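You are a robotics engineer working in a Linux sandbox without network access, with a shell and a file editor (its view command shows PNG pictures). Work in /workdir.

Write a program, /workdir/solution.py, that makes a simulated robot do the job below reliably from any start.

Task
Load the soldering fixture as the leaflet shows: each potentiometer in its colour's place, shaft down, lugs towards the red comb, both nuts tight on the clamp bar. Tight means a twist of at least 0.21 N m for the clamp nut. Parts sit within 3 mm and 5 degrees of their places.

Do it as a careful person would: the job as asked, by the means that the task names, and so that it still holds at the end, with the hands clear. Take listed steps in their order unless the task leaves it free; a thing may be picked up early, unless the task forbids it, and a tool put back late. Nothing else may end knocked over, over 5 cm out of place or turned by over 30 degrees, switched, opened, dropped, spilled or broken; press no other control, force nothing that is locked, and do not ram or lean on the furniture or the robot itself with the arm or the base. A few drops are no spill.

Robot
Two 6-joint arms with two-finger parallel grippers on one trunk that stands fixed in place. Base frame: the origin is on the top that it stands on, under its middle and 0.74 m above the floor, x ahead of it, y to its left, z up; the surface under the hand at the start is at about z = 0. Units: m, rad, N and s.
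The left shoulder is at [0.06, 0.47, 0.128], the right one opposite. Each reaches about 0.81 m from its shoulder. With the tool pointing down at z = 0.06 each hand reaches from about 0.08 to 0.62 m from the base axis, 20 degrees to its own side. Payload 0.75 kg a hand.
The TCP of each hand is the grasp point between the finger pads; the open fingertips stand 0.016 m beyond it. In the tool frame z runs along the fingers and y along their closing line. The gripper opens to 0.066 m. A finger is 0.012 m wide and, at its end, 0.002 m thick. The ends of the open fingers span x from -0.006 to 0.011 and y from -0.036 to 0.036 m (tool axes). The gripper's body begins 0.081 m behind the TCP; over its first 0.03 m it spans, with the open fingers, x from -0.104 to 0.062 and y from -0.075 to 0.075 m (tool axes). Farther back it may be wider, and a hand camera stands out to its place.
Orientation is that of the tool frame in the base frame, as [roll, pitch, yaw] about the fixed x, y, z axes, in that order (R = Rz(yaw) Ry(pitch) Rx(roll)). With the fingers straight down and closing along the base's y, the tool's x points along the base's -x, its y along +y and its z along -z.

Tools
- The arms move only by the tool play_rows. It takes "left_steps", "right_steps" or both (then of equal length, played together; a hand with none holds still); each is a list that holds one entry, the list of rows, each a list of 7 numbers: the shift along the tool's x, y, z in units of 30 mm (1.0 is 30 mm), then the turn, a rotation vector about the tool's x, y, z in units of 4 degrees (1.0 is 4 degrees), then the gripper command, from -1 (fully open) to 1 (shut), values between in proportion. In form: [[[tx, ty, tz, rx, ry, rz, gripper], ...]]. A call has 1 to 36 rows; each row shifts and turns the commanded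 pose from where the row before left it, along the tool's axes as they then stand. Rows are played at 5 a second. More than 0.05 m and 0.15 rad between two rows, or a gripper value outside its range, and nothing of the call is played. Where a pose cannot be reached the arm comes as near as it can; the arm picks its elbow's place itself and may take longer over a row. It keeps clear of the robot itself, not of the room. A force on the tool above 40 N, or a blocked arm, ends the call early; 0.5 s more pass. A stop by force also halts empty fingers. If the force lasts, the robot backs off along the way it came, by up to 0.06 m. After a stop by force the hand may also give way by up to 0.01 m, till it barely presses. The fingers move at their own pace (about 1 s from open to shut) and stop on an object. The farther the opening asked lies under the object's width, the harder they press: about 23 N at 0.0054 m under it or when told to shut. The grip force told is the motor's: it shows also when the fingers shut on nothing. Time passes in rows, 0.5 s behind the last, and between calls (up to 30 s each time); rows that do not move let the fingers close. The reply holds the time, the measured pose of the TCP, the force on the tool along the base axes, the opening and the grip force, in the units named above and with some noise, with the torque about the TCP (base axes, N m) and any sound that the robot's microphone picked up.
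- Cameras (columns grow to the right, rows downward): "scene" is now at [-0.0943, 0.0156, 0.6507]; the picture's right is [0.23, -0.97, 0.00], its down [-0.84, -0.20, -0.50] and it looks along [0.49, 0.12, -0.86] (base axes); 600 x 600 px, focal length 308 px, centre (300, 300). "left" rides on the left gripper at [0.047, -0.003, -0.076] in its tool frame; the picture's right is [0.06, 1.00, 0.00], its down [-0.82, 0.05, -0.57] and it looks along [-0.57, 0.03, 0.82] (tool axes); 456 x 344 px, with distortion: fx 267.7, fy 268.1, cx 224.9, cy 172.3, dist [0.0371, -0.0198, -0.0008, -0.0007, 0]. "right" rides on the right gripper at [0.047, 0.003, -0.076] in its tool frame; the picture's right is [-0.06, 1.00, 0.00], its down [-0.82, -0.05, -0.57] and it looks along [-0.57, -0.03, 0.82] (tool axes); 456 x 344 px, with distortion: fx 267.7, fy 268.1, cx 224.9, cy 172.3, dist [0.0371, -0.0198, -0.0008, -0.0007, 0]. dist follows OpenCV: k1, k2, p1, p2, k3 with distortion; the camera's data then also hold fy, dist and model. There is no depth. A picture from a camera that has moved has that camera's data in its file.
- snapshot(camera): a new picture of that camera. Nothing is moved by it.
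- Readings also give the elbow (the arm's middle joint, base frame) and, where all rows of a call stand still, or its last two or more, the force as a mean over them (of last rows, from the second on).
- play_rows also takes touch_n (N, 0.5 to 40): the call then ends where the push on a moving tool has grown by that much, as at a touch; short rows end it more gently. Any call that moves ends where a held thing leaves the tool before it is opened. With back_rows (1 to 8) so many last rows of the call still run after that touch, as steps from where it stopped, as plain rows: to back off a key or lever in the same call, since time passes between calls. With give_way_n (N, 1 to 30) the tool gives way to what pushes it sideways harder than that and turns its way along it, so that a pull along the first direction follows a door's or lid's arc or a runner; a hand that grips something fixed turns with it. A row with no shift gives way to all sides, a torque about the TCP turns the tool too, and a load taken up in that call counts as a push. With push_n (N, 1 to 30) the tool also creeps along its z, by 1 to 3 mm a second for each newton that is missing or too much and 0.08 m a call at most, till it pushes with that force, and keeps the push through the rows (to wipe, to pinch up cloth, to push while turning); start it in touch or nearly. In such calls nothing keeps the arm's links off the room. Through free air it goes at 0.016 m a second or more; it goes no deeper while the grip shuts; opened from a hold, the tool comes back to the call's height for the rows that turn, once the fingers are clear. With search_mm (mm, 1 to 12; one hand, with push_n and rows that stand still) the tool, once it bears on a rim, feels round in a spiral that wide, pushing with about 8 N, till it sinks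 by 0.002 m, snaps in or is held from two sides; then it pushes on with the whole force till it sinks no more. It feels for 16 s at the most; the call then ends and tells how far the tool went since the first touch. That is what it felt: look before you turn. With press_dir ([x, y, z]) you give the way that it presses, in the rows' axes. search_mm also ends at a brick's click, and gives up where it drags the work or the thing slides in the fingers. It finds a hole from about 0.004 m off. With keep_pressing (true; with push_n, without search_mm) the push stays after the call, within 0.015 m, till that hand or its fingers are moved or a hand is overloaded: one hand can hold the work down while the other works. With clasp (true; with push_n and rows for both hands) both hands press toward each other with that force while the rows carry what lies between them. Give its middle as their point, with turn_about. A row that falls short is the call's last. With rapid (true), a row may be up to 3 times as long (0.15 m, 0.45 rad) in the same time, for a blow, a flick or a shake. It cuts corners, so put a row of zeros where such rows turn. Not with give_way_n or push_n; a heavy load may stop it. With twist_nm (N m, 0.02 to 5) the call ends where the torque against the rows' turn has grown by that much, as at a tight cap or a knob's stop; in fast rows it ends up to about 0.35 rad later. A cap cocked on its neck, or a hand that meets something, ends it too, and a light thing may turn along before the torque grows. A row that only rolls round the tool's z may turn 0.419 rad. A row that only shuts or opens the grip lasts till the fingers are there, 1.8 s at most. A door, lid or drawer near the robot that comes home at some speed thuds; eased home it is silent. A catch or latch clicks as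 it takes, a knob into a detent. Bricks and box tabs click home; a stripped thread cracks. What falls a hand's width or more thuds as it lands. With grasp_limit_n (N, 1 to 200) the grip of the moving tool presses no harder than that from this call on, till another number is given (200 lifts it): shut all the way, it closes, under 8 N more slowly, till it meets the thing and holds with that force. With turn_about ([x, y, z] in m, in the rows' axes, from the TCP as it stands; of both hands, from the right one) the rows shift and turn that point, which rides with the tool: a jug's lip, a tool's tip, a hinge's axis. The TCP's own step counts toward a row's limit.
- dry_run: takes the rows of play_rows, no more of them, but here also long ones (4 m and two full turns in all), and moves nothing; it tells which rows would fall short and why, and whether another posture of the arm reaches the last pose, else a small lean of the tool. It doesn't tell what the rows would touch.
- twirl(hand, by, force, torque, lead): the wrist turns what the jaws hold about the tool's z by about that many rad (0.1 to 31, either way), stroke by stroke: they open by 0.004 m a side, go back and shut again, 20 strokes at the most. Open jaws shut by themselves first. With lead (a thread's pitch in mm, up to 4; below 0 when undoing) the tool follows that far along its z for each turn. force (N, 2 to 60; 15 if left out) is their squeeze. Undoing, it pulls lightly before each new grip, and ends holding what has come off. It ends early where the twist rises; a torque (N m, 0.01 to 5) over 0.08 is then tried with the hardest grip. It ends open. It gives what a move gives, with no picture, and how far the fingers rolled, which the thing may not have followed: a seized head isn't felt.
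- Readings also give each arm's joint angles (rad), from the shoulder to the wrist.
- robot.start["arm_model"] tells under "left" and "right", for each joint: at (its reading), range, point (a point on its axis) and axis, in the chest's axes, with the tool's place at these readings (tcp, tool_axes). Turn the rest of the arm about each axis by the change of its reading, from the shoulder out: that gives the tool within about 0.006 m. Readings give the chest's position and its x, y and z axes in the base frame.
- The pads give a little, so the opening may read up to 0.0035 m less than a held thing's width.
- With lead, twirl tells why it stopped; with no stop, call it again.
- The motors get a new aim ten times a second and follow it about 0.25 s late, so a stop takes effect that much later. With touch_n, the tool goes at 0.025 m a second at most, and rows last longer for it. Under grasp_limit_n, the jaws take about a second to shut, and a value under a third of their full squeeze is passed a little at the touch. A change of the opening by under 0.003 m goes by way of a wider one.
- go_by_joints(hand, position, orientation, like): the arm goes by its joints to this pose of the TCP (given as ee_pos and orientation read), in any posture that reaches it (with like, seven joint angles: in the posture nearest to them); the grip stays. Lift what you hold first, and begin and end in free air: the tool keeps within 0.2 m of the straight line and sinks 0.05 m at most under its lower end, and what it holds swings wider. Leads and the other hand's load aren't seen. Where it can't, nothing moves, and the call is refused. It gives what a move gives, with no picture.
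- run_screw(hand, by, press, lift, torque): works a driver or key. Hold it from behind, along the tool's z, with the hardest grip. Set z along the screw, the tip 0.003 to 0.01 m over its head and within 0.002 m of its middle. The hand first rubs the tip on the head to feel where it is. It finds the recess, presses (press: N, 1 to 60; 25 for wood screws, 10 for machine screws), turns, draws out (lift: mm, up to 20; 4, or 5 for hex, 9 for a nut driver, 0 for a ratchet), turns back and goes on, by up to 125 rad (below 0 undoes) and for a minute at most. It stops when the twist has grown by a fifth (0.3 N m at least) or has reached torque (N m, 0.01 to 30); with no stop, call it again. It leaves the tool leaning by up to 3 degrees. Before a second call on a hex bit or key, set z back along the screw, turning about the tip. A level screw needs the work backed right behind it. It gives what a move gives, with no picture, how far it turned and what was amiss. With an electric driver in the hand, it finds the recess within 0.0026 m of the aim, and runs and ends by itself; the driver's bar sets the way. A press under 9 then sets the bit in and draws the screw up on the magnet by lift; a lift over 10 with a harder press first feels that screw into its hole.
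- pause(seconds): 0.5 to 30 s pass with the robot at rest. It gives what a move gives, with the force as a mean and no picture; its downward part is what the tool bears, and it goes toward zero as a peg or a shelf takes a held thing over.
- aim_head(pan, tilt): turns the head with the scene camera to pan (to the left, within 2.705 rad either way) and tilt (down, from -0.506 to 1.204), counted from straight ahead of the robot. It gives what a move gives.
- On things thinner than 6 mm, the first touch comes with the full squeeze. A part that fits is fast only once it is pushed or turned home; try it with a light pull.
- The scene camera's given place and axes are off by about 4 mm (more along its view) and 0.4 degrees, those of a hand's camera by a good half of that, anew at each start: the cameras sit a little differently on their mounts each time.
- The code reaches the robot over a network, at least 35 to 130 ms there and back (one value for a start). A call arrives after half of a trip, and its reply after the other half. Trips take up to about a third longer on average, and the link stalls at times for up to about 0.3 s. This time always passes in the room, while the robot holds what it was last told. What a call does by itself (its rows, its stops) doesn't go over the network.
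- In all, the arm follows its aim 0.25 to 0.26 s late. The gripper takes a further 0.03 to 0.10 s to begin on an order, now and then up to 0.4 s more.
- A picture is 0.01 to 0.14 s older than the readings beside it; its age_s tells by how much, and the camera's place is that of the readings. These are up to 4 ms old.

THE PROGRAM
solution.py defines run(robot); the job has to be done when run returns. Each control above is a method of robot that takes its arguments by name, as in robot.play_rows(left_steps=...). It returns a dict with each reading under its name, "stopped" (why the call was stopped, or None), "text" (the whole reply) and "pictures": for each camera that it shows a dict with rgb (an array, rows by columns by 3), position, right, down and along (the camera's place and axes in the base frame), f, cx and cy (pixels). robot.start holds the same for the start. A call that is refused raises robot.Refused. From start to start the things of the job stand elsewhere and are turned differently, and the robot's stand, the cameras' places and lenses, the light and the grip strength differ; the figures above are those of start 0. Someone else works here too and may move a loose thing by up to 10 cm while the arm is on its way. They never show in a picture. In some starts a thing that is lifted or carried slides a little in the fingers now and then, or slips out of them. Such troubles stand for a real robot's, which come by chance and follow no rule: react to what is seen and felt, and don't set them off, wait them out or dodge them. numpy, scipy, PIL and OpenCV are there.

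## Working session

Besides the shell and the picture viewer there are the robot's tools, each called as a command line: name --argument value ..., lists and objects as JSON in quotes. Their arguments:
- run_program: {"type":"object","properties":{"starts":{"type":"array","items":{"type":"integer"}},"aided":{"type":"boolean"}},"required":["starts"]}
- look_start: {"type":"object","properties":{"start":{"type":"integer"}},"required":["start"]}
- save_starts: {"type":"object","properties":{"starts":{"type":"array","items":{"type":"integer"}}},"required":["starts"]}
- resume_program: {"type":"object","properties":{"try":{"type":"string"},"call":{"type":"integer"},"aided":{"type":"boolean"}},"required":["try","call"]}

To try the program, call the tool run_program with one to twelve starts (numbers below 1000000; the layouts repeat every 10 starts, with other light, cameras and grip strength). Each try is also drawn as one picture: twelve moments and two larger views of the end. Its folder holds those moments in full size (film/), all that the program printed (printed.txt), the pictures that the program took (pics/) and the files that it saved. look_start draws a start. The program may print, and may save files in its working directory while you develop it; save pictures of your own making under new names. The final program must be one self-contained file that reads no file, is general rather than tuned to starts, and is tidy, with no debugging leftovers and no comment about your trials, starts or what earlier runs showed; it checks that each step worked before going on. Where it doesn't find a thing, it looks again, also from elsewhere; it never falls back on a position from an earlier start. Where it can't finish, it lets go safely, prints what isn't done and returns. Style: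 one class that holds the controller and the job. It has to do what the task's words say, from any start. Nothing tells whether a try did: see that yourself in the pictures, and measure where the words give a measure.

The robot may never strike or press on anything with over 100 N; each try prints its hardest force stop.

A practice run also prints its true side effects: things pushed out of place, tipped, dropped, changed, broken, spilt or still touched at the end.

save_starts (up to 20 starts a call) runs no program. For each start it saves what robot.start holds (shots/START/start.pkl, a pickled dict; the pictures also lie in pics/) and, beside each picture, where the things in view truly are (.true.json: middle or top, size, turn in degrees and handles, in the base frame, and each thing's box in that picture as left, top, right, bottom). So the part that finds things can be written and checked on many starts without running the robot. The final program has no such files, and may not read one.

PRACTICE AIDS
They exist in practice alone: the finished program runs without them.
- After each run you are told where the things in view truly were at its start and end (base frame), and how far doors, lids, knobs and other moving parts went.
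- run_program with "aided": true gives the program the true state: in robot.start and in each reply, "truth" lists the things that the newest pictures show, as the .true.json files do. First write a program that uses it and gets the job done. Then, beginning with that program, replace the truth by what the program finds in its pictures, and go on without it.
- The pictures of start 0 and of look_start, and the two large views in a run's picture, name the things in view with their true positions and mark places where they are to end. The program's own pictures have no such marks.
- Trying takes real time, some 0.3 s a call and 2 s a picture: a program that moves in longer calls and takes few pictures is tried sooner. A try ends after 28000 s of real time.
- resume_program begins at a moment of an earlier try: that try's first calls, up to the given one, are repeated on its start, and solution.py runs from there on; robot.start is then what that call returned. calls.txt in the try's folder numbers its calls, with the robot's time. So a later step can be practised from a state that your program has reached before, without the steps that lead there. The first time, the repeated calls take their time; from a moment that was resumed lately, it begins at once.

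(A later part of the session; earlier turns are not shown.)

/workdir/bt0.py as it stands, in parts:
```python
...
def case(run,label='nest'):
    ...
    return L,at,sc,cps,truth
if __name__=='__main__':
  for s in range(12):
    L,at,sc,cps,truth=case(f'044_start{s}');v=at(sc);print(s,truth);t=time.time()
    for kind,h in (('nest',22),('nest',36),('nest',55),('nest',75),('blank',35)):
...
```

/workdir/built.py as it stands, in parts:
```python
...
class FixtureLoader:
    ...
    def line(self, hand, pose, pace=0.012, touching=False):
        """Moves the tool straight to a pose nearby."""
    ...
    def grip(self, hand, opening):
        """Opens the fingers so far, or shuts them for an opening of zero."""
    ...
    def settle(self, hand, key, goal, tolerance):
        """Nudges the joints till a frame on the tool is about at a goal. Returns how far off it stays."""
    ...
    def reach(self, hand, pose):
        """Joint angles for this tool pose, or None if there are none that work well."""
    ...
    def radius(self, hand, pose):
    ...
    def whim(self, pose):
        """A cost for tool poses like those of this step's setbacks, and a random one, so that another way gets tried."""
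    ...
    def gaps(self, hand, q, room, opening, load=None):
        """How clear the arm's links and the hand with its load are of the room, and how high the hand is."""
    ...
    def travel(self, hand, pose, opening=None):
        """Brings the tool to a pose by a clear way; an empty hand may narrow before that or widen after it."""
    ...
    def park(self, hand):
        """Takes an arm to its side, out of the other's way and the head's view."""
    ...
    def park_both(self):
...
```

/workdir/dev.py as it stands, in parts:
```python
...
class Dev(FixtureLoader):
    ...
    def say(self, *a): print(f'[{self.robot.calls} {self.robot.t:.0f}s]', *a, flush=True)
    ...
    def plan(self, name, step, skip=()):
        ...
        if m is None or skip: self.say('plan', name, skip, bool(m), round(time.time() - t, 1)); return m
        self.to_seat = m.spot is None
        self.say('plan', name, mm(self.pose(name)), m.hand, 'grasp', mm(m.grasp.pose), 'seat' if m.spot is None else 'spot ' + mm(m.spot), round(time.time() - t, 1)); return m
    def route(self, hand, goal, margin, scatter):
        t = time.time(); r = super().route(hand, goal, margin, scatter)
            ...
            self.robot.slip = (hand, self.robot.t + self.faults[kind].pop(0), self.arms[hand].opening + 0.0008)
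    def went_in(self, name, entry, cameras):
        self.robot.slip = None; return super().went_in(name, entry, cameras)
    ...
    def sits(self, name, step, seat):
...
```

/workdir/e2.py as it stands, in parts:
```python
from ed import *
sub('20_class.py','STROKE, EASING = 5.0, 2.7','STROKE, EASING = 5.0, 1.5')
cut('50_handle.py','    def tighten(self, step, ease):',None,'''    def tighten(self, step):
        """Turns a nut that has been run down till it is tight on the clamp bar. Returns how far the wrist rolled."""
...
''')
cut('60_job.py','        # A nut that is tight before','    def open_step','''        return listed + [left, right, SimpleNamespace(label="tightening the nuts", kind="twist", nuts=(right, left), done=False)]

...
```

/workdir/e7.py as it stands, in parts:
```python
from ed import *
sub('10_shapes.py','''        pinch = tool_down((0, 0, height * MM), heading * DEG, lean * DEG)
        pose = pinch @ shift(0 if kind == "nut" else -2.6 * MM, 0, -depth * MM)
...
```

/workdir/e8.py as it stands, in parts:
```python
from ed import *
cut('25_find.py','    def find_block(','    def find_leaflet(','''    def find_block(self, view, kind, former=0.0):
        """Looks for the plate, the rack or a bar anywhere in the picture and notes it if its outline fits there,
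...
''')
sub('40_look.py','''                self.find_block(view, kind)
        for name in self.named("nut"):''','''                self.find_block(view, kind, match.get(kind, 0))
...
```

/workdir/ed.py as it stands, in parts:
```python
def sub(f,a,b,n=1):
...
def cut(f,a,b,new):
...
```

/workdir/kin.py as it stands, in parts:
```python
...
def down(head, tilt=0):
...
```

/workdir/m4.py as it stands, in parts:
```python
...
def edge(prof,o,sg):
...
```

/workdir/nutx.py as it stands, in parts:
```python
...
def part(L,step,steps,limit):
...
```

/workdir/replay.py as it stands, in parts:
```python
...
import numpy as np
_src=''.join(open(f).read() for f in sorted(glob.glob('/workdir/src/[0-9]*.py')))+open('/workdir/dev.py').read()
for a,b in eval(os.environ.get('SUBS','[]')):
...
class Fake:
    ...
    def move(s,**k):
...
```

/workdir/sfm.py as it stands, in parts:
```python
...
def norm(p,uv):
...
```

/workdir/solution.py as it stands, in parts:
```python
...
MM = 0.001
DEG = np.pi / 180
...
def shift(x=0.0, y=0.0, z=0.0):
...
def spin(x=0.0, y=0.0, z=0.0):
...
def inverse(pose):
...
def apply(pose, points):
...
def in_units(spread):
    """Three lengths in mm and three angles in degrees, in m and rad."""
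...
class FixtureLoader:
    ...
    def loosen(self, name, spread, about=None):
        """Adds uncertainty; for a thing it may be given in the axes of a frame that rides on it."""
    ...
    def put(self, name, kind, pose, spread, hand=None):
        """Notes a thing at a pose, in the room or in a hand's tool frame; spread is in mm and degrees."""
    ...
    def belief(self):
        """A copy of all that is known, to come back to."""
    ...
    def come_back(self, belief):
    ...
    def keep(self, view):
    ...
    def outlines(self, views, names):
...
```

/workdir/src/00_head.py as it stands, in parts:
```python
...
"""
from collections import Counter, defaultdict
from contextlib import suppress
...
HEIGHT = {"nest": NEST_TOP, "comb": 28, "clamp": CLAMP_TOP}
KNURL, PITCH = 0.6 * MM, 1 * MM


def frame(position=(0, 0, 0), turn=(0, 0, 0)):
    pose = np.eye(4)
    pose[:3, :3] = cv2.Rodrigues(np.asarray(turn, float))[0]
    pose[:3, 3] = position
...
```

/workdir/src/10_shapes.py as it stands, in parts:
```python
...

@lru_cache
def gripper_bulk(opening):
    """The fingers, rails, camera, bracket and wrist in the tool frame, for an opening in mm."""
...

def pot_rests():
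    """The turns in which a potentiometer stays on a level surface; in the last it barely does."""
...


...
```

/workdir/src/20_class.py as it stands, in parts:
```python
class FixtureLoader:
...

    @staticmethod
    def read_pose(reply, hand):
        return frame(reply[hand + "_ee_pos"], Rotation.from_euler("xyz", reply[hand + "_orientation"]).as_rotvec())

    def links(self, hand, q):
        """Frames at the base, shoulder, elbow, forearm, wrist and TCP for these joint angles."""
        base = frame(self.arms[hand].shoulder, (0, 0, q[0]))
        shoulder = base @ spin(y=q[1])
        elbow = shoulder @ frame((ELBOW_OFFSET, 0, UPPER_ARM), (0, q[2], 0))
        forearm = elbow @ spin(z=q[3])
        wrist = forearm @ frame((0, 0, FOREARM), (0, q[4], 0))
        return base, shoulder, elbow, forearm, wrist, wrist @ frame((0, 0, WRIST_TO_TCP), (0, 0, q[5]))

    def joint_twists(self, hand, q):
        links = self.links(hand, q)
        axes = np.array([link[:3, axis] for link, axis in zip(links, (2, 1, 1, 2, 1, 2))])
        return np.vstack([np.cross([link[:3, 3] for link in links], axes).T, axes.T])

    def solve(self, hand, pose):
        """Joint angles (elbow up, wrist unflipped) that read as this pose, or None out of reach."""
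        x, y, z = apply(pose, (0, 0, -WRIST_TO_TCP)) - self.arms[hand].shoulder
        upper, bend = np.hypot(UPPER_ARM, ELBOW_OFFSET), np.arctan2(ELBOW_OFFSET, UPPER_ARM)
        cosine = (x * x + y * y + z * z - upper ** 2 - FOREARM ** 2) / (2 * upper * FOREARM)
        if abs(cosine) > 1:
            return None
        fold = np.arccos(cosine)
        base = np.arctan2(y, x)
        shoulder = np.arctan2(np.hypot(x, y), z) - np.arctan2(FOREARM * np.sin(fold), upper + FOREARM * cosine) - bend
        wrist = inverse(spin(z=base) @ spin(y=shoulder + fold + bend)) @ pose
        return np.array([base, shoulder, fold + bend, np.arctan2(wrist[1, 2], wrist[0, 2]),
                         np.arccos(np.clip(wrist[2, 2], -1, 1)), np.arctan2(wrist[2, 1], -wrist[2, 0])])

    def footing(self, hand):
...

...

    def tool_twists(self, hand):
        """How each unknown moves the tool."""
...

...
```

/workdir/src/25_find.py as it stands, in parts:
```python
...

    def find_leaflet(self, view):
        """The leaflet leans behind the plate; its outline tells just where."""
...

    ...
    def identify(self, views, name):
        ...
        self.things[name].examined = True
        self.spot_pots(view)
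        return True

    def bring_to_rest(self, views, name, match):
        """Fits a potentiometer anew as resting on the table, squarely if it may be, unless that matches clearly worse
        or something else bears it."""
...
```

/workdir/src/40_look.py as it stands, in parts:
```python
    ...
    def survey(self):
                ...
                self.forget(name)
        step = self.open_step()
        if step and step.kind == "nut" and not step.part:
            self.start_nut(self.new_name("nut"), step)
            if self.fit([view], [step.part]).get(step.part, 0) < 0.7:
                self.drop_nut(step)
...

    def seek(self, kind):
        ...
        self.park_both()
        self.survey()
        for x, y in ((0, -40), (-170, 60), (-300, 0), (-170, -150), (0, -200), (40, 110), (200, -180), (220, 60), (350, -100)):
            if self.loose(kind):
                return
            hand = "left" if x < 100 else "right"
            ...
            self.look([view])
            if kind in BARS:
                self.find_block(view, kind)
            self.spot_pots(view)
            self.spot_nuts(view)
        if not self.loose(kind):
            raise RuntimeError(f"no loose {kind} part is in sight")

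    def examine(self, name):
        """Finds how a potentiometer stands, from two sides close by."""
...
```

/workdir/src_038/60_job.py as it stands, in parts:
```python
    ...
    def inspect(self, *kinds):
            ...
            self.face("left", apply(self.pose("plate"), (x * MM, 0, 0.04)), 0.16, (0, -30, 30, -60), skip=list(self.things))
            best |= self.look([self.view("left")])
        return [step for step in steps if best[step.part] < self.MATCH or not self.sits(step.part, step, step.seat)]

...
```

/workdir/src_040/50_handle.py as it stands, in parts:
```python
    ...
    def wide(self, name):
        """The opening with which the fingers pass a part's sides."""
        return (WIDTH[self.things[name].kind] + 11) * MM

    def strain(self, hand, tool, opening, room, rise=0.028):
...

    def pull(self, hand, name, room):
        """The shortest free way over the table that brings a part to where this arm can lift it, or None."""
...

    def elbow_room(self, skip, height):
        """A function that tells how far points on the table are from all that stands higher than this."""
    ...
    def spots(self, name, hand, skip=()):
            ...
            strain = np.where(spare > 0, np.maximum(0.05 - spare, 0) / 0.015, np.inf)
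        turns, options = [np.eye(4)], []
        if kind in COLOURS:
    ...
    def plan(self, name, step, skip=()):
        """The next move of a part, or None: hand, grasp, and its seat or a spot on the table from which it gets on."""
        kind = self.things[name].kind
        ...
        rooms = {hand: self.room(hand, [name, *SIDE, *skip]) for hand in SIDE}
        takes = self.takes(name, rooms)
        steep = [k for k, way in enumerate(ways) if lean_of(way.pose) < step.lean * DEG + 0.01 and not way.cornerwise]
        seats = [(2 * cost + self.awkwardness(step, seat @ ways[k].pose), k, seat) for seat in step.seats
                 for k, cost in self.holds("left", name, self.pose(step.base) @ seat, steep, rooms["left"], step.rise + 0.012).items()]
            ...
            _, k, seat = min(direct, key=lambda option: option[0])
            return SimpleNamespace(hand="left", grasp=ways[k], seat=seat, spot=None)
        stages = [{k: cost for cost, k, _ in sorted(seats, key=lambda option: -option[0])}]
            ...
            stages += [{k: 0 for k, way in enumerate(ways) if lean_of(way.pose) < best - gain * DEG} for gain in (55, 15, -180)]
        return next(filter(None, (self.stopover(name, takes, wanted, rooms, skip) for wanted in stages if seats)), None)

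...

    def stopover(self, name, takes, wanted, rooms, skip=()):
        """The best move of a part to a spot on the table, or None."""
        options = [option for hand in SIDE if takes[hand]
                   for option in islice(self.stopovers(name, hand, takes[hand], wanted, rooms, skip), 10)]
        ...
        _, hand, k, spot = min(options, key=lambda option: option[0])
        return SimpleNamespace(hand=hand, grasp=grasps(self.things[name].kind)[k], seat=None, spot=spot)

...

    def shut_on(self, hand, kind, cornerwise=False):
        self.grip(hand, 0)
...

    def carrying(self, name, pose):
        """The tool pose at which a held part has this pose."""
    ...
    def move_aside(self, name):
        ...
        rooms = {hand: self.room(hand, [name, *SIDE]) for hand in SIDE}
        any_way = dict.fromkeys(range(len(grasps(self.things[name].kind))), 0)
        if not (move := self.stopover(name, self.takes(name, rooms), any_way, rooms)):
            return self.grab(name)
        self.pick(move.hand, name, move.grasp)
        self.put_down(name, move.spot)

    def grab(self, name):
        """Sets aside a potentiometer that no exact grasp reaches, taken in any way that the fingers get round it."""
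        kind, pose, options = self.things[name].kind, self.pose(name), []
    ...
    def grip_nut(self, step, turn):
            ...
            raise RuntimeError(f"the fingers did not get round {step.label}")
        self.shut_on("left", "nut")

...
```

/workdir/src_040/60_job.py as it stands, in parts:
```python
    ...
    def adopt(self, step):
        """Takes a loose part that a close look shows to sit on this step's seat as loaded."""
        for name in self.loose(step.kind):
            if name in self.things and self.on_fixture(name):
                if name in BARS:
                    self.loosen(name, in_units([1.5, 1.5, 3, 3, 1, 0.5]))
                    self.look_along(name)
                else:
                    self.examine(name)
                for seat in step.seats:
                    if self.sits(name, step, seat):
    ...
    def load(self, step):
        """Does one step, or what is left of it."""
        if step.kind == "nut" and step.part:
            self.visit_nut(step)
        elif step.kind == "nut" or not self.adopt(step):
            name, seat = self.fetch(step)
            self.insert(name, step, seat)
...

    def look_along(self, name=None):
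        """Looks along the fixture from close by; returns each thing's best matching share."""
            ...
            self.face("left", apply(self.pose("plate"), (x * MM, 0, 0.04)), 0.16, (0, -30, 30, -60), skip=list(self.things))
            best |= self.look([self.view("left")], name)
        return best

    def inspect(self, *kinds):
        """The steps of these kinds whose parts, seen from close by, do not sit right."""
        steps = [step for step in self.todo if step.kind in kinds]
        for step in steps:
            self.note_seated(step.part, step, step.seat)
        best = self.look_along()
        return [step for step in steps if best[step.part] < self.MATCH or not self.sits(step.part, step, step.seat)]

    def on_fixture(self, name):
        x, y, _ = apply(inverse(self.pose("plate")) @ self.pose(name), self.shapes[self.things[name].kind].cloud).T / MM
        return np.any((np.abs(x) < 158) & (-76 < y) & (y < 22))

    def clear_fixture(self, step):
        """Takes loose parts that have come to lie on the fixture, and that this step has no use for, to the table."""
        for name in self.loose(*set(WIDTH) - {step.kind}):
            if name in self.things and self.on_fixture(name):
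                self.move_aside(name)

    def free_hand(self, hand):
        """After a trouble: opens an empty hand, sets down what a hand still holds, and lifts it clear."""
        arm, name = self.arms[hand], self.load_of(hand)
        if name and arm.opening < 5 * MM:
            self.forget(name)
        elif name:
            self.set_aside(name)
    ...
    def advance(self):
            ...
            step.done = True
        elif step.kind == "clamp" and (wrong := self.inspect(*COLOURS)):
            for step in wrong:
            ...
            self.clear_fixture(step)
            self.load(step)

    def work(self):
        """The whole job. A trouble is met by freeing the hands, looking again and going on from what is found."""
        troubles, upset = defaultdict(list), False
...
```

```bash
cd /workdir && cp fallback_043.py solution.py && cat > bt1.py <<'EOF'
exec(open('bt0.py').read().split("if __name__")[0])
def ident(self, views, name, spread, verbose=False):
    pose, half = self.pose(name), shift(z=HEIGHT[name] * MM / 2)
    before, options = self.belief(), []
    for quarter, flip in product(range(4), range(2 if name == "nest" else 1)):
        turn = spin(z=flip * np.pi) @ spin(x=quarter * np.pi / 2)
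        self.put(name, name, pose @ half @ turn @ inverse(half), [0] * 6)
        self.things[name].examined = False
        self.loosen(name, in_units(spread), half @ inverse(turn))
        match = self.fit(views, [name], [name]).get(name, 0)
        n=sum(len(edge.pixel) for edge in self.outlines(views, [name]))
        options.append(((match - 0.5) * n, match, self.belief(), n,quarter,flip,self.pose(name)))
        self.come_back(before)
    options.sort(key=lambda o:-o[0])
    for o in options[:3]: print('    q%d f%d score %.0f match %.2f n %d'%(o[4],o[5],o[0],o[1],o[3]),(apply(o[6],(0,0,HEIGHT[name]*MM/2))*1e3),'rpy',Rotation.from_matrix(o[6][:3,:3]).as_euler('xyz')/DEG)
    self.come_back(options[0][2])
if __name__=='__main__':
  for s in map(int,sys.argv[1:]):
    if s==0: continue
    L,at,sc,cps,truth=case(f'044_start{s}');v=at(sc);print(s,truth);t=time.time()
    score,p=L.best_pattern(v,'blank',0.035,['plate']);L.put('nest','nest',p@shift(z=-0.022),[0]*6);L.things['nest'].examined=False
    print('  ',round(score,2),mm(p))
    views=[v]
    for c in cps:
        if len(views)>1: L.keep(views[-1])
        views.append(at(c));L.look(views[-1:])
    ident(L,views,'nest',[10,10,12,6,3,2.5]);print('   t',round(time.time()-t,1))
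EOF
export OMP_NUM_THREADS=1; (python bt1.py 1 2 3 4 5 6 > a.txt 2>&1 &  python bt1.py 7 8 9 10 11 > b.txt 2>&1; wait); cat a.txt b.txt
```

```text
1 ([0.301, 0.181, 0.069], -89.0, 6, [0.044, 0.094])
   0.59 326.0 214.0 35.0 0.0 0.0 -87.5
    q2 f0 score 147 match 0.70 n 733 [299.92 217.98  65.01] rpy [175.99  -4.44 -88.64]
    q2 f1 score 43 match 0.55 n 808 [299.98 218.11  65.16] rpy [-175.68    4.35   91.3 ]
    q1 f1 score -76 match 0.38 n 655 [326. 214.  24.] rpy [90.   0.  92.5]
   t 2.7
2 ([0.239, 0.084, 0.025], -3.0, 0, [0.012, 0.037])
   0.83 236.0 86.0 35.0 0.0 0.0 -2.5
    q0 f0 score 387 match 0.93 n 904 [238.57  85.2   23.29] rpy [ 1.08 -0.01 -2.43]
    q2 f1 score 314 match 0.93 n 734 [238.69  85.35  22.89] rpy [177.97   0.02 177.57]
    q2 f0 score 290 match 0.89 n 737 [238.62  85.35  23.04] rpy [-178.04   -0.01   -2.43]
   t 2.9
3 ([0.21, 0.083, 0.023], 179.0, 172, [-0.003, 0.049])
   0.82 206.0 86.0 35.0 0.0 0.0 0.0
    q2 f1 score 430 match 1.00 n 867 [211.69  85.9   24.42] rpy [-175.82    4.52  179.74]
    q2 f0 score 401 match 0.95 n 898 [211.67  85.91  24.41] rpy [175.84  -4.52  -0.22]
    q0 f1 score 185 match 0.67 n 1071 [211.69  85.88  24.4 ] rpy [  4.25   4.5  179.73]
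   t 3.1
4 ([0.175, 0.058, 0.022], 114.0, 91, [0.0, 0.043])
   0.81 174.0 62.0 35.0 0.0 0.0 -65.0
    q1 f1 score 277 match 0.87 n 751 [173.32  65.09  19.75] rpy [ 88.09   3.23 113.66]
    q3 f1 score 50 match 0.55 n 934 [172.18  65.06  21.53] rpy [-88.55   3.22 113.95]
    q3 f0 score 12 match 0.51 n 950 [174.  62.  24.] rpy [-90.   0. -65.]
   t 2.9
5 ([0.439, 0.13, 0.013], -91.0, 0, [0.0, 0.025])
   0.69 424.0 122.0 35.0 0.0 0.0 -90.0
    q0 f0 score 467 match 0.95 n 1049 [436.78 127.47  10.92] rpy [ -0.26  -0.04 -90.4 ]
    q2 f0 score 354 match 0.92 n 848 [436.53 127.45  10.97] rpy [178.28  -0.12 -90.43]
    q2 f1 score 313 match 0.84 n 928 [436.55 127.46  10.95] rpy [-178.38    0.1    89.58]
   t 3.1
6 ([0.294, 0.102, 0.025], -149.0, 0, [0.012, 0.037])
   0.79 292.0 104.0 35.0 0.0 0.0 30.0
    q0 f1 score 548 match 0.98 n 1137 [294.04 105.36  23.42] rpy [   1.83   -0.23 -149.31]
    q2 f1 score 421 match 0.97 n 899 [294.03 105.38  23.31] rpy [-178.42   -0.3  -149.31]
    q2 f0 score 402 match 0.94 n 920 [294.03 105.38  23.27] rpy [178.49   0.31  30.68]
   t 3.1
7 ([0.171, 0.009, 0.013], 143.0, 0, [0.0, 0.025])
   0.91 172.0 12.0 35.0 0.0 0.0 -37.5
    q0 f1 score 440 match 0.96 n 953 [180.46   9.6   10.78] rpy [ -0.16   0.08 142.64]
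    q2 f1 score 318 match 0.93 n 746 [180.52   9.69  10.79] rpy [179.1    0.08 142.65]
    q2 f0 score 307 match 0.92 n 735 [180.54   9.63  10.75] rpy [-179.46   -0.07  -37.36]
   t 3.0
8 ([0.22, 0.159, 0.025], -109.0, 0, [0.012, 0.037])
   0.61 214.0 156.0 35.0 0.0 0.0 70.0
    q0 f1 score 492 match 0.96 n 1077 [217.24 155.33  23.06] rpy [   0.34   -0.08 -108.96]
    q2 f1 score 362 match 0.93 n 833 [217.08 155.39  23.07] rpy [ 179.27   -0.07 -108.96]
    q2 f0 score 330 match 0.88 n 877 [217.07 155.39  23.08] rpy [-179.24    0.09   71.03]
   t 3.1
9 ([0.22, 0.098, 0.022], -153.0, 4, [0.0, 0.044])
   0.84 218.0 92.0 35.0 0.0 0.0 27.5
    q0 f1 score 515 match 0.97 n 1096 [215.93  89.41  20.95] rpy [   3.11    3.33 -152.86]
    q2 f1 score 392 match 0.95 n 868 [215.91  89.4   20.85] rpy [-177.01    3.33 -152.85]
    q2 f0 score 363 match 0.90 n 909 [215.92  89.43  20.85] rpy [177.1   -3.33  27.15]
   t 3.0
10 ([0.332, 0.132, 0.026], -97.0, 90, [0.012, 0.04])
   0.69 328.0 130.0 35.0 0.0 0.0 82.5
    q3 f1 score 315 match 0.86 n 868 [324.61 128.74  25.97] rpy [-87.25  -0.2  -96.68]
    q1 f0 score 241 match 0.84 n 704 [325.29 128.53  24.41] rpy [86.27  0.81 83.2 ]
    q1 f1 score 156 match 0.72 n 725 [326.38 128.21  20.74] rpy [ 96.64  -2.01 -96.98]
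   t 2.8
11 ([0.29, 0.128, 0.025], -96.0, 0, [0.012, 0.037])
   0.65 280.0 126.0 35.0 0.0 0.0 85.0
    q0 f1 score 460 match 0.93 n 1066 [282.   125.9   23.01] rpy [  0.88  -0.05 -96.06]
    q2 f1 score 367 match 0.95 n 810 [282.16 125.96  22.66] rpy [-178.23    0.01  -96.05]
    q2 f0 score 361 match 0.93 n 830 [282.14 125.93  22.63] rpy [178.33  -0.02  83.95]
   t 2.8
```

```bash
cd /workdir && cp -r src src_046_pre && cat > e46.py <<'EOF'
from ed import *
# ---- shapes
cut('10_shapes.py','@lru_cache\ndef grasps(kind):','def pot_rests','''def grasp_at(pinch, depth, width, cost, makeshift=False, middle=2.6):
    """A way to hold a part: the tool's pose in the part's frame, the point pinched, the width there, and a cost.
    A makeshift one will do to move the part, but not to fit it."""
    return SimpleNamespace(pose=pinch @ shift(-middle * MM, 0, -depth * MM), pinch=pinch, width=width, cost=cost, makeshift=makeshift)


def bar_grasps(bar, places):
    """Ways to hold a bar across, at these places along it and however it is rolled; none at its middle but upright."""
    found = []
    for quarter, x, heading, lean in product(range(4), places, (0, 180), LEANS):
        width, height = section(bar, quarter)
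        pinch = inverse(rolled(bar, quarter)) @ tool_down((x * MM, 0, min(13 * MM, height - 3 * MM)), heading * DEG, lean * DEG)
        if x or not quarter:
            found.append(grasp_at(pinch, 9, width, abs(x) / 15 + 3 * bool(x), bool(x)))
    return found


@lru_cache
def grasps(kind):
    """The ways to lift a part."""
    if kind in BARS:
        return bar_grasps(kind, (0, -15.5, 15.5))
    if kind == "nut":
        return [grasp_at(tool_down((0, 0, 12 * MM), heading * DEG, lean * DEG), 9, WIDTH[kind] * MM, 0, middle=0)
                for heading, lean in product(range(0, 360, 30), LEANS)]
    ways, found = [*product(range(0, 360, 90), (*range(-170, 190, 10), -45, 45)), *product(range(45, 360, 90), LEANS)], []
    for (heading, lean), (height, depth, cost) in product(ways, [(27.5, 11.5, 0), (28, 14, 1), (24, 14, 1.2)]):
        over_lugs, cornerwise = heading % 180 != 90, heading % 90 > 0
        pinch = tool_down((0, 0, (height + 2.5 * over_lugs * np.sin(lean * DEG) ** 2) * MM), heading * DEG, lean * DEG)
        grasp = grasp_at(pinch, depth, WIDTH[kind] * MM, cost + 0.7 * over_lugs + 4 * cornerwise, cornerwise)
        if not over_lugs or apply(grasp.pose, box((-2.8, 8), (0, 0), (-20, 16)) * MM)[:, 2].min() >= 22.5 * MM:
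            found.append(grasp)
    return found


''')
sub('00_head.py','from collections import Counter, defaultdict','from collections import Counter, defaultdict, namedtuple')
sub('00_head.py','KNURL, PITCH = 0.6 * MM, 1 * MM\n','''KNURL, PITCH = 0.6 * MM, 1 * MM
LEANS = (0, 10, -10, 20, -20, 30, -30, 40, -40)

# What a hand does with a part: brings it to its seat, sets it on a spot, drags it along a way, or else turns it over.
Move = namedtuple("Move", "hand grasp seat spot way", defaults=[None] * 3)
''')
# ---- class
sub('20_class.py','''    def tool_twists(self, hand):''','''    def quarter(self, name):
        """By how many quarter turns a bar is rolled as it lies, or would be if the hand that holds it pointed down."""
        return quarter_of(self.local_pose(name)[2, :3] * (-1 if self.things[name].hand else 1))

    def tool_twists(self, hand):''')
# ---- find
sub('25_find.py','''    def find_leaflet(self, view):''','''    def identify_bar(self, views, name):
        """Finds how a bar lies, from a picture from the head and close ones. True if a pose fits them."""
        pose, half, options = self.pose(name), shift(z=HEIGHT[name] * MM / 2), []
        middle, before = (pose @ half)[:3, 3], self.belief()
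        ray = self.eye(views[0])[:3, 3] - middle
        for rise, quarter, flip in product((0, 0.04), range(2 if name == "clamp" else 4), range(2 if name == "nest" else 1)):
            level = frame(middle + ray * rise / ray[2], (0, 0, np.arctan2(pose[1, 0], pose[0, 0]) + flip * np.pi))
            self.put(name, name, level @ spin(x=quarter * np.pi / 2) @ inverse(half), [0] * 6)
            self.loosen(name, in_units([10, 10, 12, 6, 3, 2.5]), inverse(self.pose(name)) @ level)
            self.things[name].examined = False
            match = self.fit(views, [name], [name]).get(name, 0)
            if match > 0.62:
                options.append(((match - 0.5) * sum(len(edge.pixel) for edge in self.outlines(views, [name])), self.belief()))
            self.come_back(before)
        if options:
            self.come_back(max(options, key=lambda option: option[0])[1])
            self.things[name].examined = True
        return bool(options)

    def find_leaflet(self, view):''')
# ---- look
sub('40_look.py','''        step = self.open_step()
        if step and step.kind == "nut" and not step.part:''','''        step = self.open_step()
        if step and self.setbacks and step.kind in self.loose(*BARS):
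            self.things[step.kind].examined = False
        if step and step.kind == "nut" and not step.part:''')
sub('40_look.py','''        self.survey()
        for x, y in''','''        self.survey()
        if kind in BARS and kind not in self.things:
            self.hunt(self.view("scene"), kind)
        for x, y in''')
sub('40_look.py','''            if kind in BARS:
                self.find_block(view, kind)
            self.spot_pots(view)
            self.spot_nuts(view)
''','''            self.spot_pots(view)
            self.spot_nuts(view)
            if kind in BARS:
                self.hunt(view, kind)
''')
cut('40_look.py','    def examine(self, name):',None,'''    def hunt(self, view, bar):
        """Examines what looks most like a bar in a picture; it may lie in any way, also on the fixture."""
        score, pose = self.best_pattern(view, "blank" if bar == "nest" else bar, 0.03, ["plate", *BARS])
        if score > 0.35:
            self.put(bar, bar, pose @ shift(z=-HEIGHT[bar] * MM), [0] * 6)
            with suppress(RuntimeError):
                self.examine(bar)

    def examine(self, name):
        """Finds how a potentiometer or bar lies, from close by. It is forgotten if that fails."""
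        kind, found = self.things[name].kind, False
        hand = "left" if self.radius("left", self.pose(name)) < 0.62 else "right"
        self.things[name].examined = False
        try:
            found = (self.examine_bar if name in BARS else self.examine_pot)(hand, name)
        finally:
            if not found and name in self.things:
                self.forget(name)
        if not found:
            raise RuntimeError(f"a {kind} part was not where it had been seen")

    def examine_pot(self, hand, name):
        """Looks at a potentiometer from two sides."""
        self.park(self.other(hand))
        views = []
        while name in self.things and len(views) < 2:
            for view in views:
                self.keep(view)
            self.face(hand, apply(self.pose(name), BODY), 0.145, skip=self.named(*COLOURS), anew=bool(views))
            views.append(self.view(hand))
            self.look(views[-1:])
            self.spot_pots(views[-1])
        return name in self.things and self.identify(views, name)

    def examine_bar(self, hand, name):
        """Looks at a bar from the head, and across each of its halves."""
        self.park_both()
        pose, views = self.pose(name), [self.view("scene")]
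        headings = np.arctan2(pose[1, 0], pose[0, 0]) / DEG + np.array([90, -90, 60, -60, 120, -120])
        for end in ENDS:
            for view in views[1:]:
                self.keep(view)
            with suppress(RuntimeError):
                self.face(hand, apply(pose, (end * 0.085, 0, 0.015)), 0.19, headings, (15, 30, 0, 45), list(self.things))
                views.append(self.view(hand))
                self.look(views[-1:])
        return len(views) > 1 and self.identify_bar(views, name)

''')
# ---- handle
sub('50_handle.py','''        return (WIDTH[self.things[name].kind] + 11) * MM
''','''        return (section(name, self.quarter(name))[0] if name in BARS else WIDTH[self.things[name].kind] * MM) + 11 * MM
''')
cut('50_handle.py','    def pull(self, hand, name, room):','    def elbow_room','''    def takes(self, name, pose, rooms):
        """For each hand the cost of each grasp with which it can lift a part from this pose."""
        found = {}
        for hand in SIDE:
            spare = LIFTING_REACH - self.radius(hand, pose) if name == "nest" else 1
            among = range(len(grasps(self.things[name].kind)) if spare > 0 else 0)
            found[hand] = {k: cost + max(4 - spare / 0.005, 0) for k, cost in self.holds(hand, name, pose, among, rooms[hand]).items()}
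        return found

    def drag(self, name, rooms):
        """The best move that drags a bar, gripped anywhere, over the free table to where a hand can lift it; or None."""
        pose, body, others = self.pose(name), self.shapes[name], rooms["left"][1]
        least, best = min(distance(pose, body, others) - MM, 0.012), (np.inf, None)
        grips = [(self.strain(hand, pose @ grasp.pose, self.wide(name), rooms[hand]) + grasp.cost, hand, grasp)
                 for hand, grasp in product(SIDE, bar_grasps(name, (0, *PLACES_X)))]
        grips = sorted((grip for grip in grips if grip[0] < np.inf), key=lambda grip: grip[0])
        for length, angle in product(np.arange(0.02, 0.21, 0.02), np.arange(0, 360, 15) * DEG):
            if not grips or length / 0.015 > best[0]:
                break
            way = length * unit(apply(spin(z=angle), pose[:3, 0] * (1, 1, 0)))
            if any(distance(shift(*share * way) @ pose, body, others) <= least for share in np.arange(1, 0, -0.008 / length)):
                continue
            spot = shift(*way) @ pose
            cost = min((cost for costs in self.takes(name, spot, rooms).values() for cost in costs.values()), default=np.inf)
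            for _, hand, grasp in grips:
                total = cost + length / 0.015 + abs(grasp.pinch[0, 3] * np.sin(angle)) / 0.02
                if total < best[0] and all(self.strain(hand, shift(*share * way) @ pose @ grasp.pose, self.wide(name), rooms[hand]) < np.inf
                                           for share in np.arange(1, 0, -0.02 / length)):
                    best = (total, Move(hand, grasp, way=way))
                    break
        return best[1]

''')
sub('50_handle.py','turns, options = [np.eye(4)], []','turns, options = [spin(x=self.quarter(name) * np.pi / 2 if name in BARS else 0)], []')
sub('50_handle.py','''        """The next move of a part, or None: hand, grasp, and its seat or a spot on the table from which it gets on."""''','''        """The next move that brings a part nearer to its seat, or None."""''')
sub('50_handle.py','''        takes = self.takes(name, rooms)
        steep = [k for k, way in enumerate(ways) if lean_of(way.pose) < step.lean * DEG + 0.01 and not way.cornerwise]
''','''        takes = self.takes(name, self.pose(name), rooms)
        if name in BARS and not any(takes.values()):
            return self.drag(name, rooms)
        if name in BARS and self.quarter(name):
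            _, hand, k = min((cost + 4 * self.inward(ways[k]), hand, k) for hand in SIDE for k, cost in takes[hand].items())
            return Move(hand, ways[k])
        steep = [k for k, way in enumerate(ways) if lean_of(way.pose) < step.lean * DEG + 0.01 and not way.makeshift]
''')
sub('50_handle.py','return SimpleNamespace(hand="left", grasp=ways[k], seat=seat, spot=None)','return Move("left", ways[k], seat=seat)')
sub('50_handle.py','return SimpleNamespace(hand=hand, grasp=grasps(self.things[name].kind)[k], seat=None, spot=spot)','return Move(hand, grasps(self.things[name].kind)[k], spot=spot)')
sub('50_handle.py','''    def stopover(self, name, takes, wanted, rooms, skip=()):
        """The best move of a part to a spot on the table, or None."""
''','''    def stopover(self, name, takes, rooms, wanted=None, skip=()):
        """The best move of a part to a spot on the table, or None."""
        if wanted is None:
            wanted = {k: way.cost for k, way in enumerate(grasps(self.things[name].kind))}
''')
sub('50_handle.py','self.stopover(name, takes, wanted, rooms, skip) for','self.stopover(name, takes, rooms, wanted, skip) for')
sub('50_handle.py','''    @staticmethod
    def awkwardness(step, tool):''','''    @staticmethod
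    def inward(grasp):
        """How far the wrist leans over a bar's middle in a grasp beside it, where it is in the other hand's way."""
        return grasp.pose[0, 2] * np.sign(grasp.pinch[0, 3])

    def meeting(self, name):
        """Where the other hand can take a held bar by a face nearer to its top: the bar's pose and the number of that grasp."""
        thing, quarter, ways = self.things[name], self.quarter(name), grasps(name)
        giver, taker, options = thing.hand, self.other(thing.hand), []
        rooms = {hand: self.room(hand, [name, *SIDE]) for hand in SIDE}
        turns = {1: [-1], 2: ENDS, 3: [1]}[quarter]
        for turn, x, z, yaw in product(turns, (0.2, 0.24), (0.12, 0.17), np.arange(0, 360, 30) * DEG):
            pose = frame((x, 0, z), (0, 0, yaw)) @ spin(x=(quarter + turn / 2) * np.pi / 2)
            q = self.reach(giver, self.carrying(name, pose))
            if q is None or np.any(self.gaps(giver, q, rooms[giver], self.arms[giver].opening, name) < 0.015):
                continue
            for k, way in enumerate(ways):
                if quarter_of(-way.pose[:3, 2]) == (quarter + turn) % 4 and way.pinch[0, 3] * thing.pinch[0, 3] < 0:
                    joints = [self.reach(taker, pose @ way.pose @ shift(z=-back)) for back in (0, 0.04)]
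                    if all(each is not None for each in joints):
                        cramp = sum(np.maximum(0.3 - np.abs(each[:, None] - self.POSTURES), 0).sum() for each in (q, *joints))
                        cost = 10 * cramp + abs(4 * self.inward(way) + 1.5) + 10 * z + self.whim(pose @ way.pose)
                        options.append((cost, pose, k, q, joints))
        for _, pose, k, q, joints in sorted(options, key=lambda option: option[0]):
            other = merged(self.arm_bodies(giver, q, self.wide(name) + 0.015))
            if all(np.all(self.gaps(taker, each, room, ways[k].width + 0.02) > (0.015, least, 0.04))
                   for each in joints for room, least in ((rooms[taker], 0.015), ((other, other), 0.008))):
                return pose, k
        raise RuntimeError(f"the hands cannot meet to turn the {name} part over")

    @staticmethod
    def awkwardness(step, tool):''')
cut('50_handle.py','    def shut_on(self, hand, kind, cornerwise=False):','    def carrying','''    def shut_on(self, hand, width, loosely=False):
        self.grip(hand, 0)
        if not -4.5 < (self.arms[hand].opening - width) / MM < (7 if loosely else 1.5):
            raise RuntimeError(f"the {hand} fingers did not shut on their part")

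    def clasp(self, hand, name, grasp):
        """Settles the open fingers round a part, shuts them, and notes the part as held, squared up between them."""
        kind, goal = self.things[name].kind, self.pose(name) @ grasp.pinch
        if self.settle(hand, inverse(grasp.pose) @ grasp.pinch, goal, [0.5, 0.35, 0.5, 0.7, 0.7, 0.7]) > 4.5 * MM:
            raise RuntimeError(f"the fingers did not get round the {kind} part")
        self.shut_on(hand, grasp.width, grasp.makeshift)
        pinch = inverse(self.tool(hand)) @ goal
        squared = frame(pinch[:3, 3] * (1, 0, 1), (0, turn_of(pinch)[1], 0))
        self.put(name, kind, squared @ inverse(grasp.pinch), [0] * 6, hand)
        self.things[name].pinch = grasp.pinch
        self.loosen(name, in_units([0.7, 0.25, 0.5, 0.3, 0.8, 0.3]), grasp.pinch)

    def take(self, hand, name, grasp):
        """Comes down on a part and grips it. Returns how it lay."""
        self.park(self.other(hand))
        self.travel(hand, shift(z=0.028) @ self.pose(name) @ grasp.pose, self.wide(name))
        self.confirm(hand, name)
        key, pose = inverse(grasp.pose) @ grasp.pinch, self.pose(name)
        if np.linalg.norm((pose @ grasp.pinch - self.tool(hand) @ key)[:2, 3]) > 2.5 * MM:
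            self.line(hand, shift(z=0.024) @ pose @ grasp.pose)
        self.line(hand, shift(z=1 * MM) @ pose @ grasp.pose)
        if (self.tool(hand) @ key - pose @ grasp.pinch)[2, 3] > 5 * MM:
            raise RuntimeError(f"the fingers met something above the {self.things[name].kind} part")
        self.clasp(hand, name, grasp)
        return pose

    def carry_out(self, name, move):
        """Takes a part for a move and, unless it is bound for its seat, leaves it on the table again."""
        hand, kind = move.hand, self.things[name].kind
        pose = self.take(hand, name, move.grasp)
        if move.way is not None:
            self.line(hand, shift(*move.way) @ self.tool(hand), 0.006, touching=True)
            return self.release(name, shift(*(self.pose(name) - pose)[:2, 3]) @ pose)
        threaded = kind not in COLOURS and self.on_fixture(name)
        self.line(hand, shift(z=max(0.028, threaded * ((STUD_TOP + 8) * MM - self.lowest(kind, pose)))) @ self.tool(hand))
        if move.seat is None:
            self.put_down(name, self.turn_over(name) if move.spot is None else move.spot)

    def turn_over(self, name):
        """Passes a held bar to the other hand, a quarter turn nearer to upright. Returns a spot to set it on."""
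        giver, taker = self.things[name].hand, self.other(self.things[name].hand)
        pose, k = self.meeting(name)
        grasp = grasps(name)[k]
        self.travel(giver, self.carrying(name, pose))
        self.check_load(name, [giver, "scene"])
        self.travel(taker, self.pose(name) @ grasp.pose @ shift(z=-0.04), grasp.width + 0.02)
        self.check_load(name, [giver, taker])
        try:
            self.line(taker, self.pose(name) @ grasp.pose @ shift(z=-0.03))
            self.line(taker, self.pose(name) @ grasp.pose, 0.008)
            self.clasp(taker, name, grasp)
        finally:
            empty = self.other(self.things[name].hand)
            self.grip(empty, self.arms[empty].opening + 0.026 if self.arms[empty].grip > 0.99 else self.arms[empty].opening)
            self.line(empty, self.tool(empty) @ shift(z=-0.04))
            self.park(empty)
        if not (move := self.stopover(name, {taker: {k: 0}, giver: {}}, {hand: self.room(hand, [name, *SIDE]) for hand in SIDE})):
            raise RuntimeError(f"there is no free spot for the {name} part")
        return move.spot

''')
cut('50_handle.py','''        any_way = dict.fromkeys''','    def grab','''        move = self.stopover(name, self.takes(name, self.pose(name), rooms), rooms)
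        if move := move or (name in BARS and self.drag(name, rooms)):
            self.carry_out(name, move)
        else:
            self.grab(name)

''')
sub('50_handle.py','self.shut_on("left", "nut")','self.shut_on("left", WIDTH["nut"] * MM)')
# ---- job
sub('60_job.py','''                self.pick(move.hand, name, move.grasp)
                if move.spot is None:
                    return name, move.seat
                self.put_down(name, move.spot)
''','''                self.carry_out(name, move)
                if move.seat is not None:
                    return name, move.seat
''')
cut('60_job.py','''        for name in self.loose(step.kind):
            if name in self.things and self.on_fixture(name):
                if name in BARS:''','''                for seat in step.seats:''','''        for name in self.loose(step.kind):
            if name in self.things and self.on_fixture(name):
                if name in self.unexamined():
                    self.examine(name)
''')
sub('60_job.py','''        if step.kind == "nut" and step.part:
            self.visit_nut(step)
        elif step.kind == "nut" or not self.adopt(step):
            name, seat''','''        if not step.part and not self.loose(step.kind):
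            self.seek(step.kind)
        if step.kind == "nut" and step.part:
            self.visit_nut(step)
        elif step.kind == "nut" or not self.adopt(step):
            self.clear_fixture(step)
            name, seat''')
cut('60_job.py','    def clear_fixture','    def free_hand','''    def clear_fixture(self, step):
        """Takes loose parts that have come to lie on the fixture to the table, the highest first, but for those that
        this step uses. Before the clamp bar covers the potentiometers, it checks them all."""
        for name in sorted(self.loose(*set(WIDTH) - ({step.kind} - {"clamp"})), key=lambda name: -self.pose(name)[2, 3]):
            if name in self.things and self.on_fixture(name):
                self.move_aside(name)
        if step.kind == "clamp" and (wrong := self.inspect(*COLOURS)):
            for each in wrong:
                self.unseat(each)
            raise RuntimeError(f"{wrong[0].label} does not sit right")

''')
cut('60_job.py','''        elif step.kind == "clamp" and (wrong''','    def work','''        else:
            self.load(step)

''')
sub('60_job.py','''    def look_along(self, name=None):''','''    def look_along(self):''')
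sub('60_job.py','best |= self.look([self.view("left")], name)','best |= self.look([self.view("left")])')
EOF
python e46.py && grep -n "cornerwise\|\.pick(\|self.pull\|look_along" src/*.py
```

```text
src/10_shapes.py:141:        over_lugs, cornerwise = heading % 180 != 90, heading % 90 > 0
src/10_shapes.py:143:        grasp = grasp_at(pinch, depth, WIDTH[kind] * MM, cost + 0.7 * over_lugs + 4 * cornerwise, cornerwise)
src/60_job.py:114:    def look_along(self):
src/60_job.py:128:        best = self.look_along()
```

```bash
cd /workdir && cat > e46b.py <<'EOF'
from ed import *
sub('50_handle.py','''            self.grip(empty, self.arms[empty].opening + 0.026 if self.arms[empty].grip > 0.99 else self.arms[empty].opening)
''','''            if self.arms[empty].grip > 0.99:
                self.grip(empty, self.arms[empty].opening + 0.026)
''')
cut('60_job.py','    def look_along(self):','    def on_fixture','''    def inspect(self, *kinds):
        """The steps of these kinds whose parts, seen from close by along the fixture, do not sit right."""
        steps, best = [step for step in self.todo if step.kind in kinds], Counter()
        for step in steps:
            self.note_seated(step.part, step, step.seat)
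        self.park("right")
        for x in (-95, 0, 95):
            self.face("left", apply(self.pose("plate"), (x * MM, 0, 0.04)), 0.16, (0, -30, 30, -60), skip=list(self.things))
            best |= self.look([self.view("left")])
        return [step for step in steps if best[step.part] < self.MATCH or not self.sits(step.part, step, step.seat)]

''')
D='/workdir/dev.py'
s=open(D).read()
i=s.index("        self.to_seat = m.spot is None");j=s.index("    def route(")
s=s[:i]+'''        self.to_seat = m.seat is not None
        self.say('plan', name, mm(self.pose(name)), m.hand, 'grasp', mm(m.grasp.pose), 'seat' if m.seat is not None else 'spot ' + mm(m.spot) if m.spot is not None else f'DRAG {m.way}' if m.way is not None else 'TURN', round(time.time() - t, 1)); return m
    def meeting(self, name):
        t = time.time(); p, k = super().meeting(name); self.say('MEETING', mm(p), 'grasp', mm(grasps(name)[k].pose), round(time.time() - t, 1)); return p, k
    def identify_bar(self, views, name):
        r = super().identify_bar(views, name); self.say('identify', name, r, 'q', self.quarter(name), apply(self.pose(name), (0, 0, HEIGHT[name] * MM / 2)) * 1e3, Rotation.from_matrix(self.pose(name)[:3, :3]).as_euler('xyz') / DEG); return r
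    def best_pattern(self, view, kind, height, skip):
        s, p = super().best_pattern(view, kind, height, skip); self.say('  pattern', view.camera, kind, round(s, 2), mm(p)); return s, p
'''+s[j:]
i=s.index("    def shut_on(");j=s.index("    def went_in")
s=s[:i]+'''    def clasp(self, hand, name, grasp):
        super().clasp(hand, name, grasp); kind = self.things[name].kind
        if self.faults and self.faults.get(kind) and getattr(self, 'to_seat', 0) and self.tool(hand)[2, 3] < 0.06:
            self.robot.slip = (hand, self.robot.t + self.faults[kind].pop(0), self.arms[hand].opening + 0.0008)
'''+s[j:]
open(D,'w').write(s)
EOF
python e46b.py; cat story.py; cat > bt2.py <<'EOF'
exec(open('bt0.py').read().split("if __name__")[0])
L,at,sc,cps,truth=case('044_start5');at(sc)
for name in ('nest','comb'):
  for quarter in (1,2):
    bad=0;n=0;t=time.time()
    for giver in SIDE:
      for k,w in enumerate(grasps(name)):
        if quarter_of(-w.pose[:3,2])!=quarter or round(abs(np.arcsin(w.pose[0,2])/DEG)) not in (0,20,40): continue
        if name=='comb' and quarter==2: continue
        L.put(name,name,inverse(w.pose),[0]*6,giver);L.things[name].pinch=w.pinch;L.arms[giver].opening=w.width;n+=1
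        try:
            p,j=L.meeting(name)
            if k%5==0: print(name,quarter,giver,'inward %.2f'%L.inward(w),mm(p),'taker inward %.2f'%L.inward(grasps(name)[j]),L.reach(giver,L.carrying(name,p)),L.reach(L.other(giver),p@grasps(name)[j].pose))
        except RuntimeError as e: bad+=1;print('NONE',name,quarter,giver,'inward %.2f'%L.inward(w),mm(w.pose))
        L.arms[giver].opening=0.066
    print(name,quarter,n,bad,time.time()-t);L.forget(name) if name in L.things else 0
EOF
python bt2.py
```

```text
import glob,sys,re,ast,numpy as np
from scipy.spatial.transform import Rotation as R
for run in sys.argv[1:]:
    print('==',run);known={}
    for l in open((glob.glob(f'runs/{run}/out.txt')+[f'runs/{run}/printed.txt'])[0]):
        h=l.split(']')[0]+']'
        if 'SURVEY' in l:
            d=ast.literal_eval(l.split('SURVEY ')[1]);ch=[]
            for n,p in d.items():
                if known and (n not in known or np.hypot(*np.subtract(p,known[n])[:2])>12): ch.append(f"{n} {known.get(n,['new'])[:2]}->{p[:2]}")
                known[n]=p
            for n in list(known):
                if n not in d: ch.append(f'{n} gone {known.pop(n)[:2]}')
            if ch: print(h,'  ; '.join(ch).replace('.0',''))
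        elif ' identify ' in l:
            w=l.split('identify ')[1].split();v=np.array(w[3:],float);t=np.degrees(np.arccos(R.from_rotvec(np.radians(v[3:])).as_matrix()[2,2]));n=' '.join(w[:2])
            if t>10 or w[2]=='False': print(h,'identify',n,w[2],v[:3].round(),'tilt',round(t))
            known[n]=v[:3].round().tolist()
        elif ' SITS ' in l and 'True' in l: known.pop(l.split('SITS ')[1].split(' True')[0],0)
        elif ' plan ' in l and 'spot' in l:
            n=re.search(r'plan (\w+( \d+)?) -?\d+\.\d\d',l).group(1);known[n]=[round(float(x)) for x in l.split('spot ')[1].split()[:3]]
        elif l.startswith(('trouble','FAULT','Not done','The fix','Traceback')) or '!!' in l: print('   ',l.strip()[:130])
NONE nest 1 left inward 0.34 -10.0 6.6 11.0 -20.5 -116.4 116.4
NONE nest 1 left inward 0.64 -7.7 4.2 11.0 -37.9 -104.1 104.1
NONE nest 1 left inward 0.34 -14.9 8.3 11.0 89.0 -15.7 -15.7
NONE nest 1 left inward 0.64 -11.7 7.6 11.0 86.0 -31.3 -31.3
NONE nest 1 left inward 0.34 14.9 8.3 11.0 -20.5 116.4 -116.4
NONE nest 1 left inward 0.64 11.7 7.6 11.0 -37.9 104.1 -104.1
nest 1 left inward -0.64 200.0 0.0 120.0 43.9 11.8 28.4 taker inward -0.17 [-0.91  0.22  1.94 -1.39  0.81 -0.28] [ 1.06  0.11  1.96  0.98  0.64 -0.03]
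NONE nest 1 left inward 0.34 10.0 6.6 11.0 89.0 15.7 15.7
NONE nest 1 left inward 0.64 7.7 4.2 11.0 86.0 31.3 31.3
NONE nest 1 right inward 0.34 -10.0 6.6 11.0 -20.5 -116.4 116.4
NONE nest 1 right inward 0.64 -7.7 4.2 11.0 -37.9 -104.1 104.1
NONE nest 1 right inward 0.34 -14.9 8.3 11.0 89.0 -15.7 -15.7
NONE nest 1 right inward 0.64 -11.7 7.6 11.0 86.0 -31.3 -31.3
NONE nest 1 right inward 0.34 14.9 8.3 11.0 -20.5 116.4 -116.4
NONE nest 1 right inward 0.64 11.7 7.6 11.0 -37.9 104.1 -104.1
nest 1 right inward -0.64 240.0 0.0 120.0 35.2 -35.2 -84.9 taker inward -0.34 [0.84 0.36 1.72 1.15 1.15 2.18] [-1.46  0.19  1.86  0.93  0.84 -0.41]
NONE nest 1 right inward 0.34 10.0 6.6 11.0 89.0 15.7 15.7
NONE nest 1 right inward 0.64 7.7 4.2 11.0 86.0 31.3 31.3
nest 1 40 16 13.824574947357178
nest 2 left inward -0.00 200.0 0.0 120.0 -74.3 128.7 -53.3 taker inward -0.34 [-1.48  0.21  1.87  0.86  0.8  -0.03] [ 0.96  0.26  1.84  1.06  0.91 -0.53]
NONE nest 2 left inward 0.34 -10.0 0.0 1.4 -31.3 -0.0 177.3
NONE nest 2 left inward 0.64 -7.7 0.0 3.8 -61.6 -0.0 169.1
NONE nest 2 left inward 0.34 -14.9 0.0 -0.3 0.0 -20.0 0.0
NONE nest 2 left inward 0.64 -11.7 0.0 0.4 0.0 -40.0 0.0
NONE nest 2 left inward 0.34 14.9 0.0 -0.3 -31.3 0.0 -177.3
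NONE nest 2 left inward 0.64 11.7 0.0 0.4 -61.6 0.0 -169.1
nest 2 left inward -0.34 200.0 0.0 120.0 100.8 100.8 41.8 taker inward -0.34 [-1.52  0.21  1.89  0.96  0.86 -0.5 ] [ 0.93  0.51  1.43  0.88  1.41 -0.72]
NONE nest 2 left inward 0.34 10.0 0.0 1.4 0.0 20.0 0.0
NONE nest 2 left inward 0.64 7.7 -0.0 3.8 0.0 40.0 0.0
nest 2 right inward -0.00 200.0 0.0 120.0 74.3 128.7 53.3 taker inward -0.34 [ 1.51  0.23  1.84 -0.89  0.8  -0.01] [-0.93  0.25  1.85 -1.1   0.96  0.52]
NONE nest 2 right inward 0.34 -10.0 0.0 1.4 -31.3 -0.0 177.3
NONE nest 2 right inward 0.64 -7.7 0.0 3.8 -61.6 -0.0 169.1
NONE nest 2 right inward 0.34 -14.9 0.0 -0.3 0.0 -20.0 0.0
NONE nest 2 right inward 0.64 -11.7 0.0 0.4 0.0 -40.0 0.0
NONE nest 2 right inward 0.34 14.9 0.0 -0.3 -31.3 0.0 -177.3
NONE nest 2 right inward 0.64 11.7 0.0 0.4 -61.6 0.0 -169.1
nest 2 right inward -0.34 240.0 0.0 120.0 100.8 -100.8 -41.8 taker inward -0.34 [ 0.88  0.56  1.33  0.87  1.47 -0.71] [-1.46  0.22  1.89  0.97  0.8  -0.47]
NONE nest 2 right inward 0.34 10.0 0.0 1.4 0.0 20.0 0.0
NONE nest 2 right inward 0.64 7.7 -0.0 3.8 0.0 40.0 0.0
nest 2 40 16 26.035878658294678
NONE comb 1 left inward 0.34 -10.0 11.6 14.0 -20.5 -116.4 116.4
NONE comb 1 left inward 0.64 -7.7 9.2 14.0 -37.9 -104.1 104.1
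NONE comb 1 left inward 0.34 -14.9 13.3 14.0 89.0 -15.7 -15.7
NONE comb 1 left inward 0.64 -11.7 12.6 14.0 86.0 -31.3 -31.3
NONE comb 1 left inward 0.34 14.9 13.3 14.0 -20.5 116.4 -116.4
NONE comb 1 left inward 0.64 11.7 12.6 14.0 -37.9 104.1 -104.1
comb 1 left inward -0.64 200.0 0.0 120.0 43.9 11.8 28.4 taker inward -0.17 [-0.91  0.2   1.94 -1.38  0.82 -0.3 ] [ 1.06  0.11  1.96  0.98  0.64 -0.03]
NONE comb 1 left inward 0.34 10.0 11.6 14.0 89.0 15.7 15.7
NONE comb 1 left inward 0.64 7.7 9.2 14.0 86.0 31.3 31.3
NONE comb 1 right inward 0.34 -10.0 11.6 14.0 -20.5 -116.4 116.4
NONE comb 1 right inward 0.64 -7.7 9.2 14.0 -37.9 -104.1 104.1
NONE comb 1 right inward 0.34 -14.9 13.3 14.0 89.0 -15.7 -15.7
NONE comb 1 right inward 0.64 -11.7 12.6 14.0 86.0 -31.3 -31.3
NONE comb 1 right inward 0.34 14.9 13.3 14.0 -20.5 116.4 -116.4
NONE comb 1 right inward 0.64 11.7 12.6 14.0 -37.9 104.1 -104.1
comb 1 right inward -0.64 240.0 0.0 120.0 35.2 -35.2 -84.9 taker inward -0.34 [0.84 0.36 1.7  1.15 1.16 2.2 ] [-1.46  0.19  1.86  0.93  0.84 -0.41]
NONE comb 1 right inward 0.34 10.0 11.6 14.0 89.0 15.7 15.7
NONE comb 1 right inward 0.64 7.7 9.2 14.0 86.0 31.3 31.3
comb 1 40 16 13.741008043289185
comb 2 0 0 0.001589059829711914
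```

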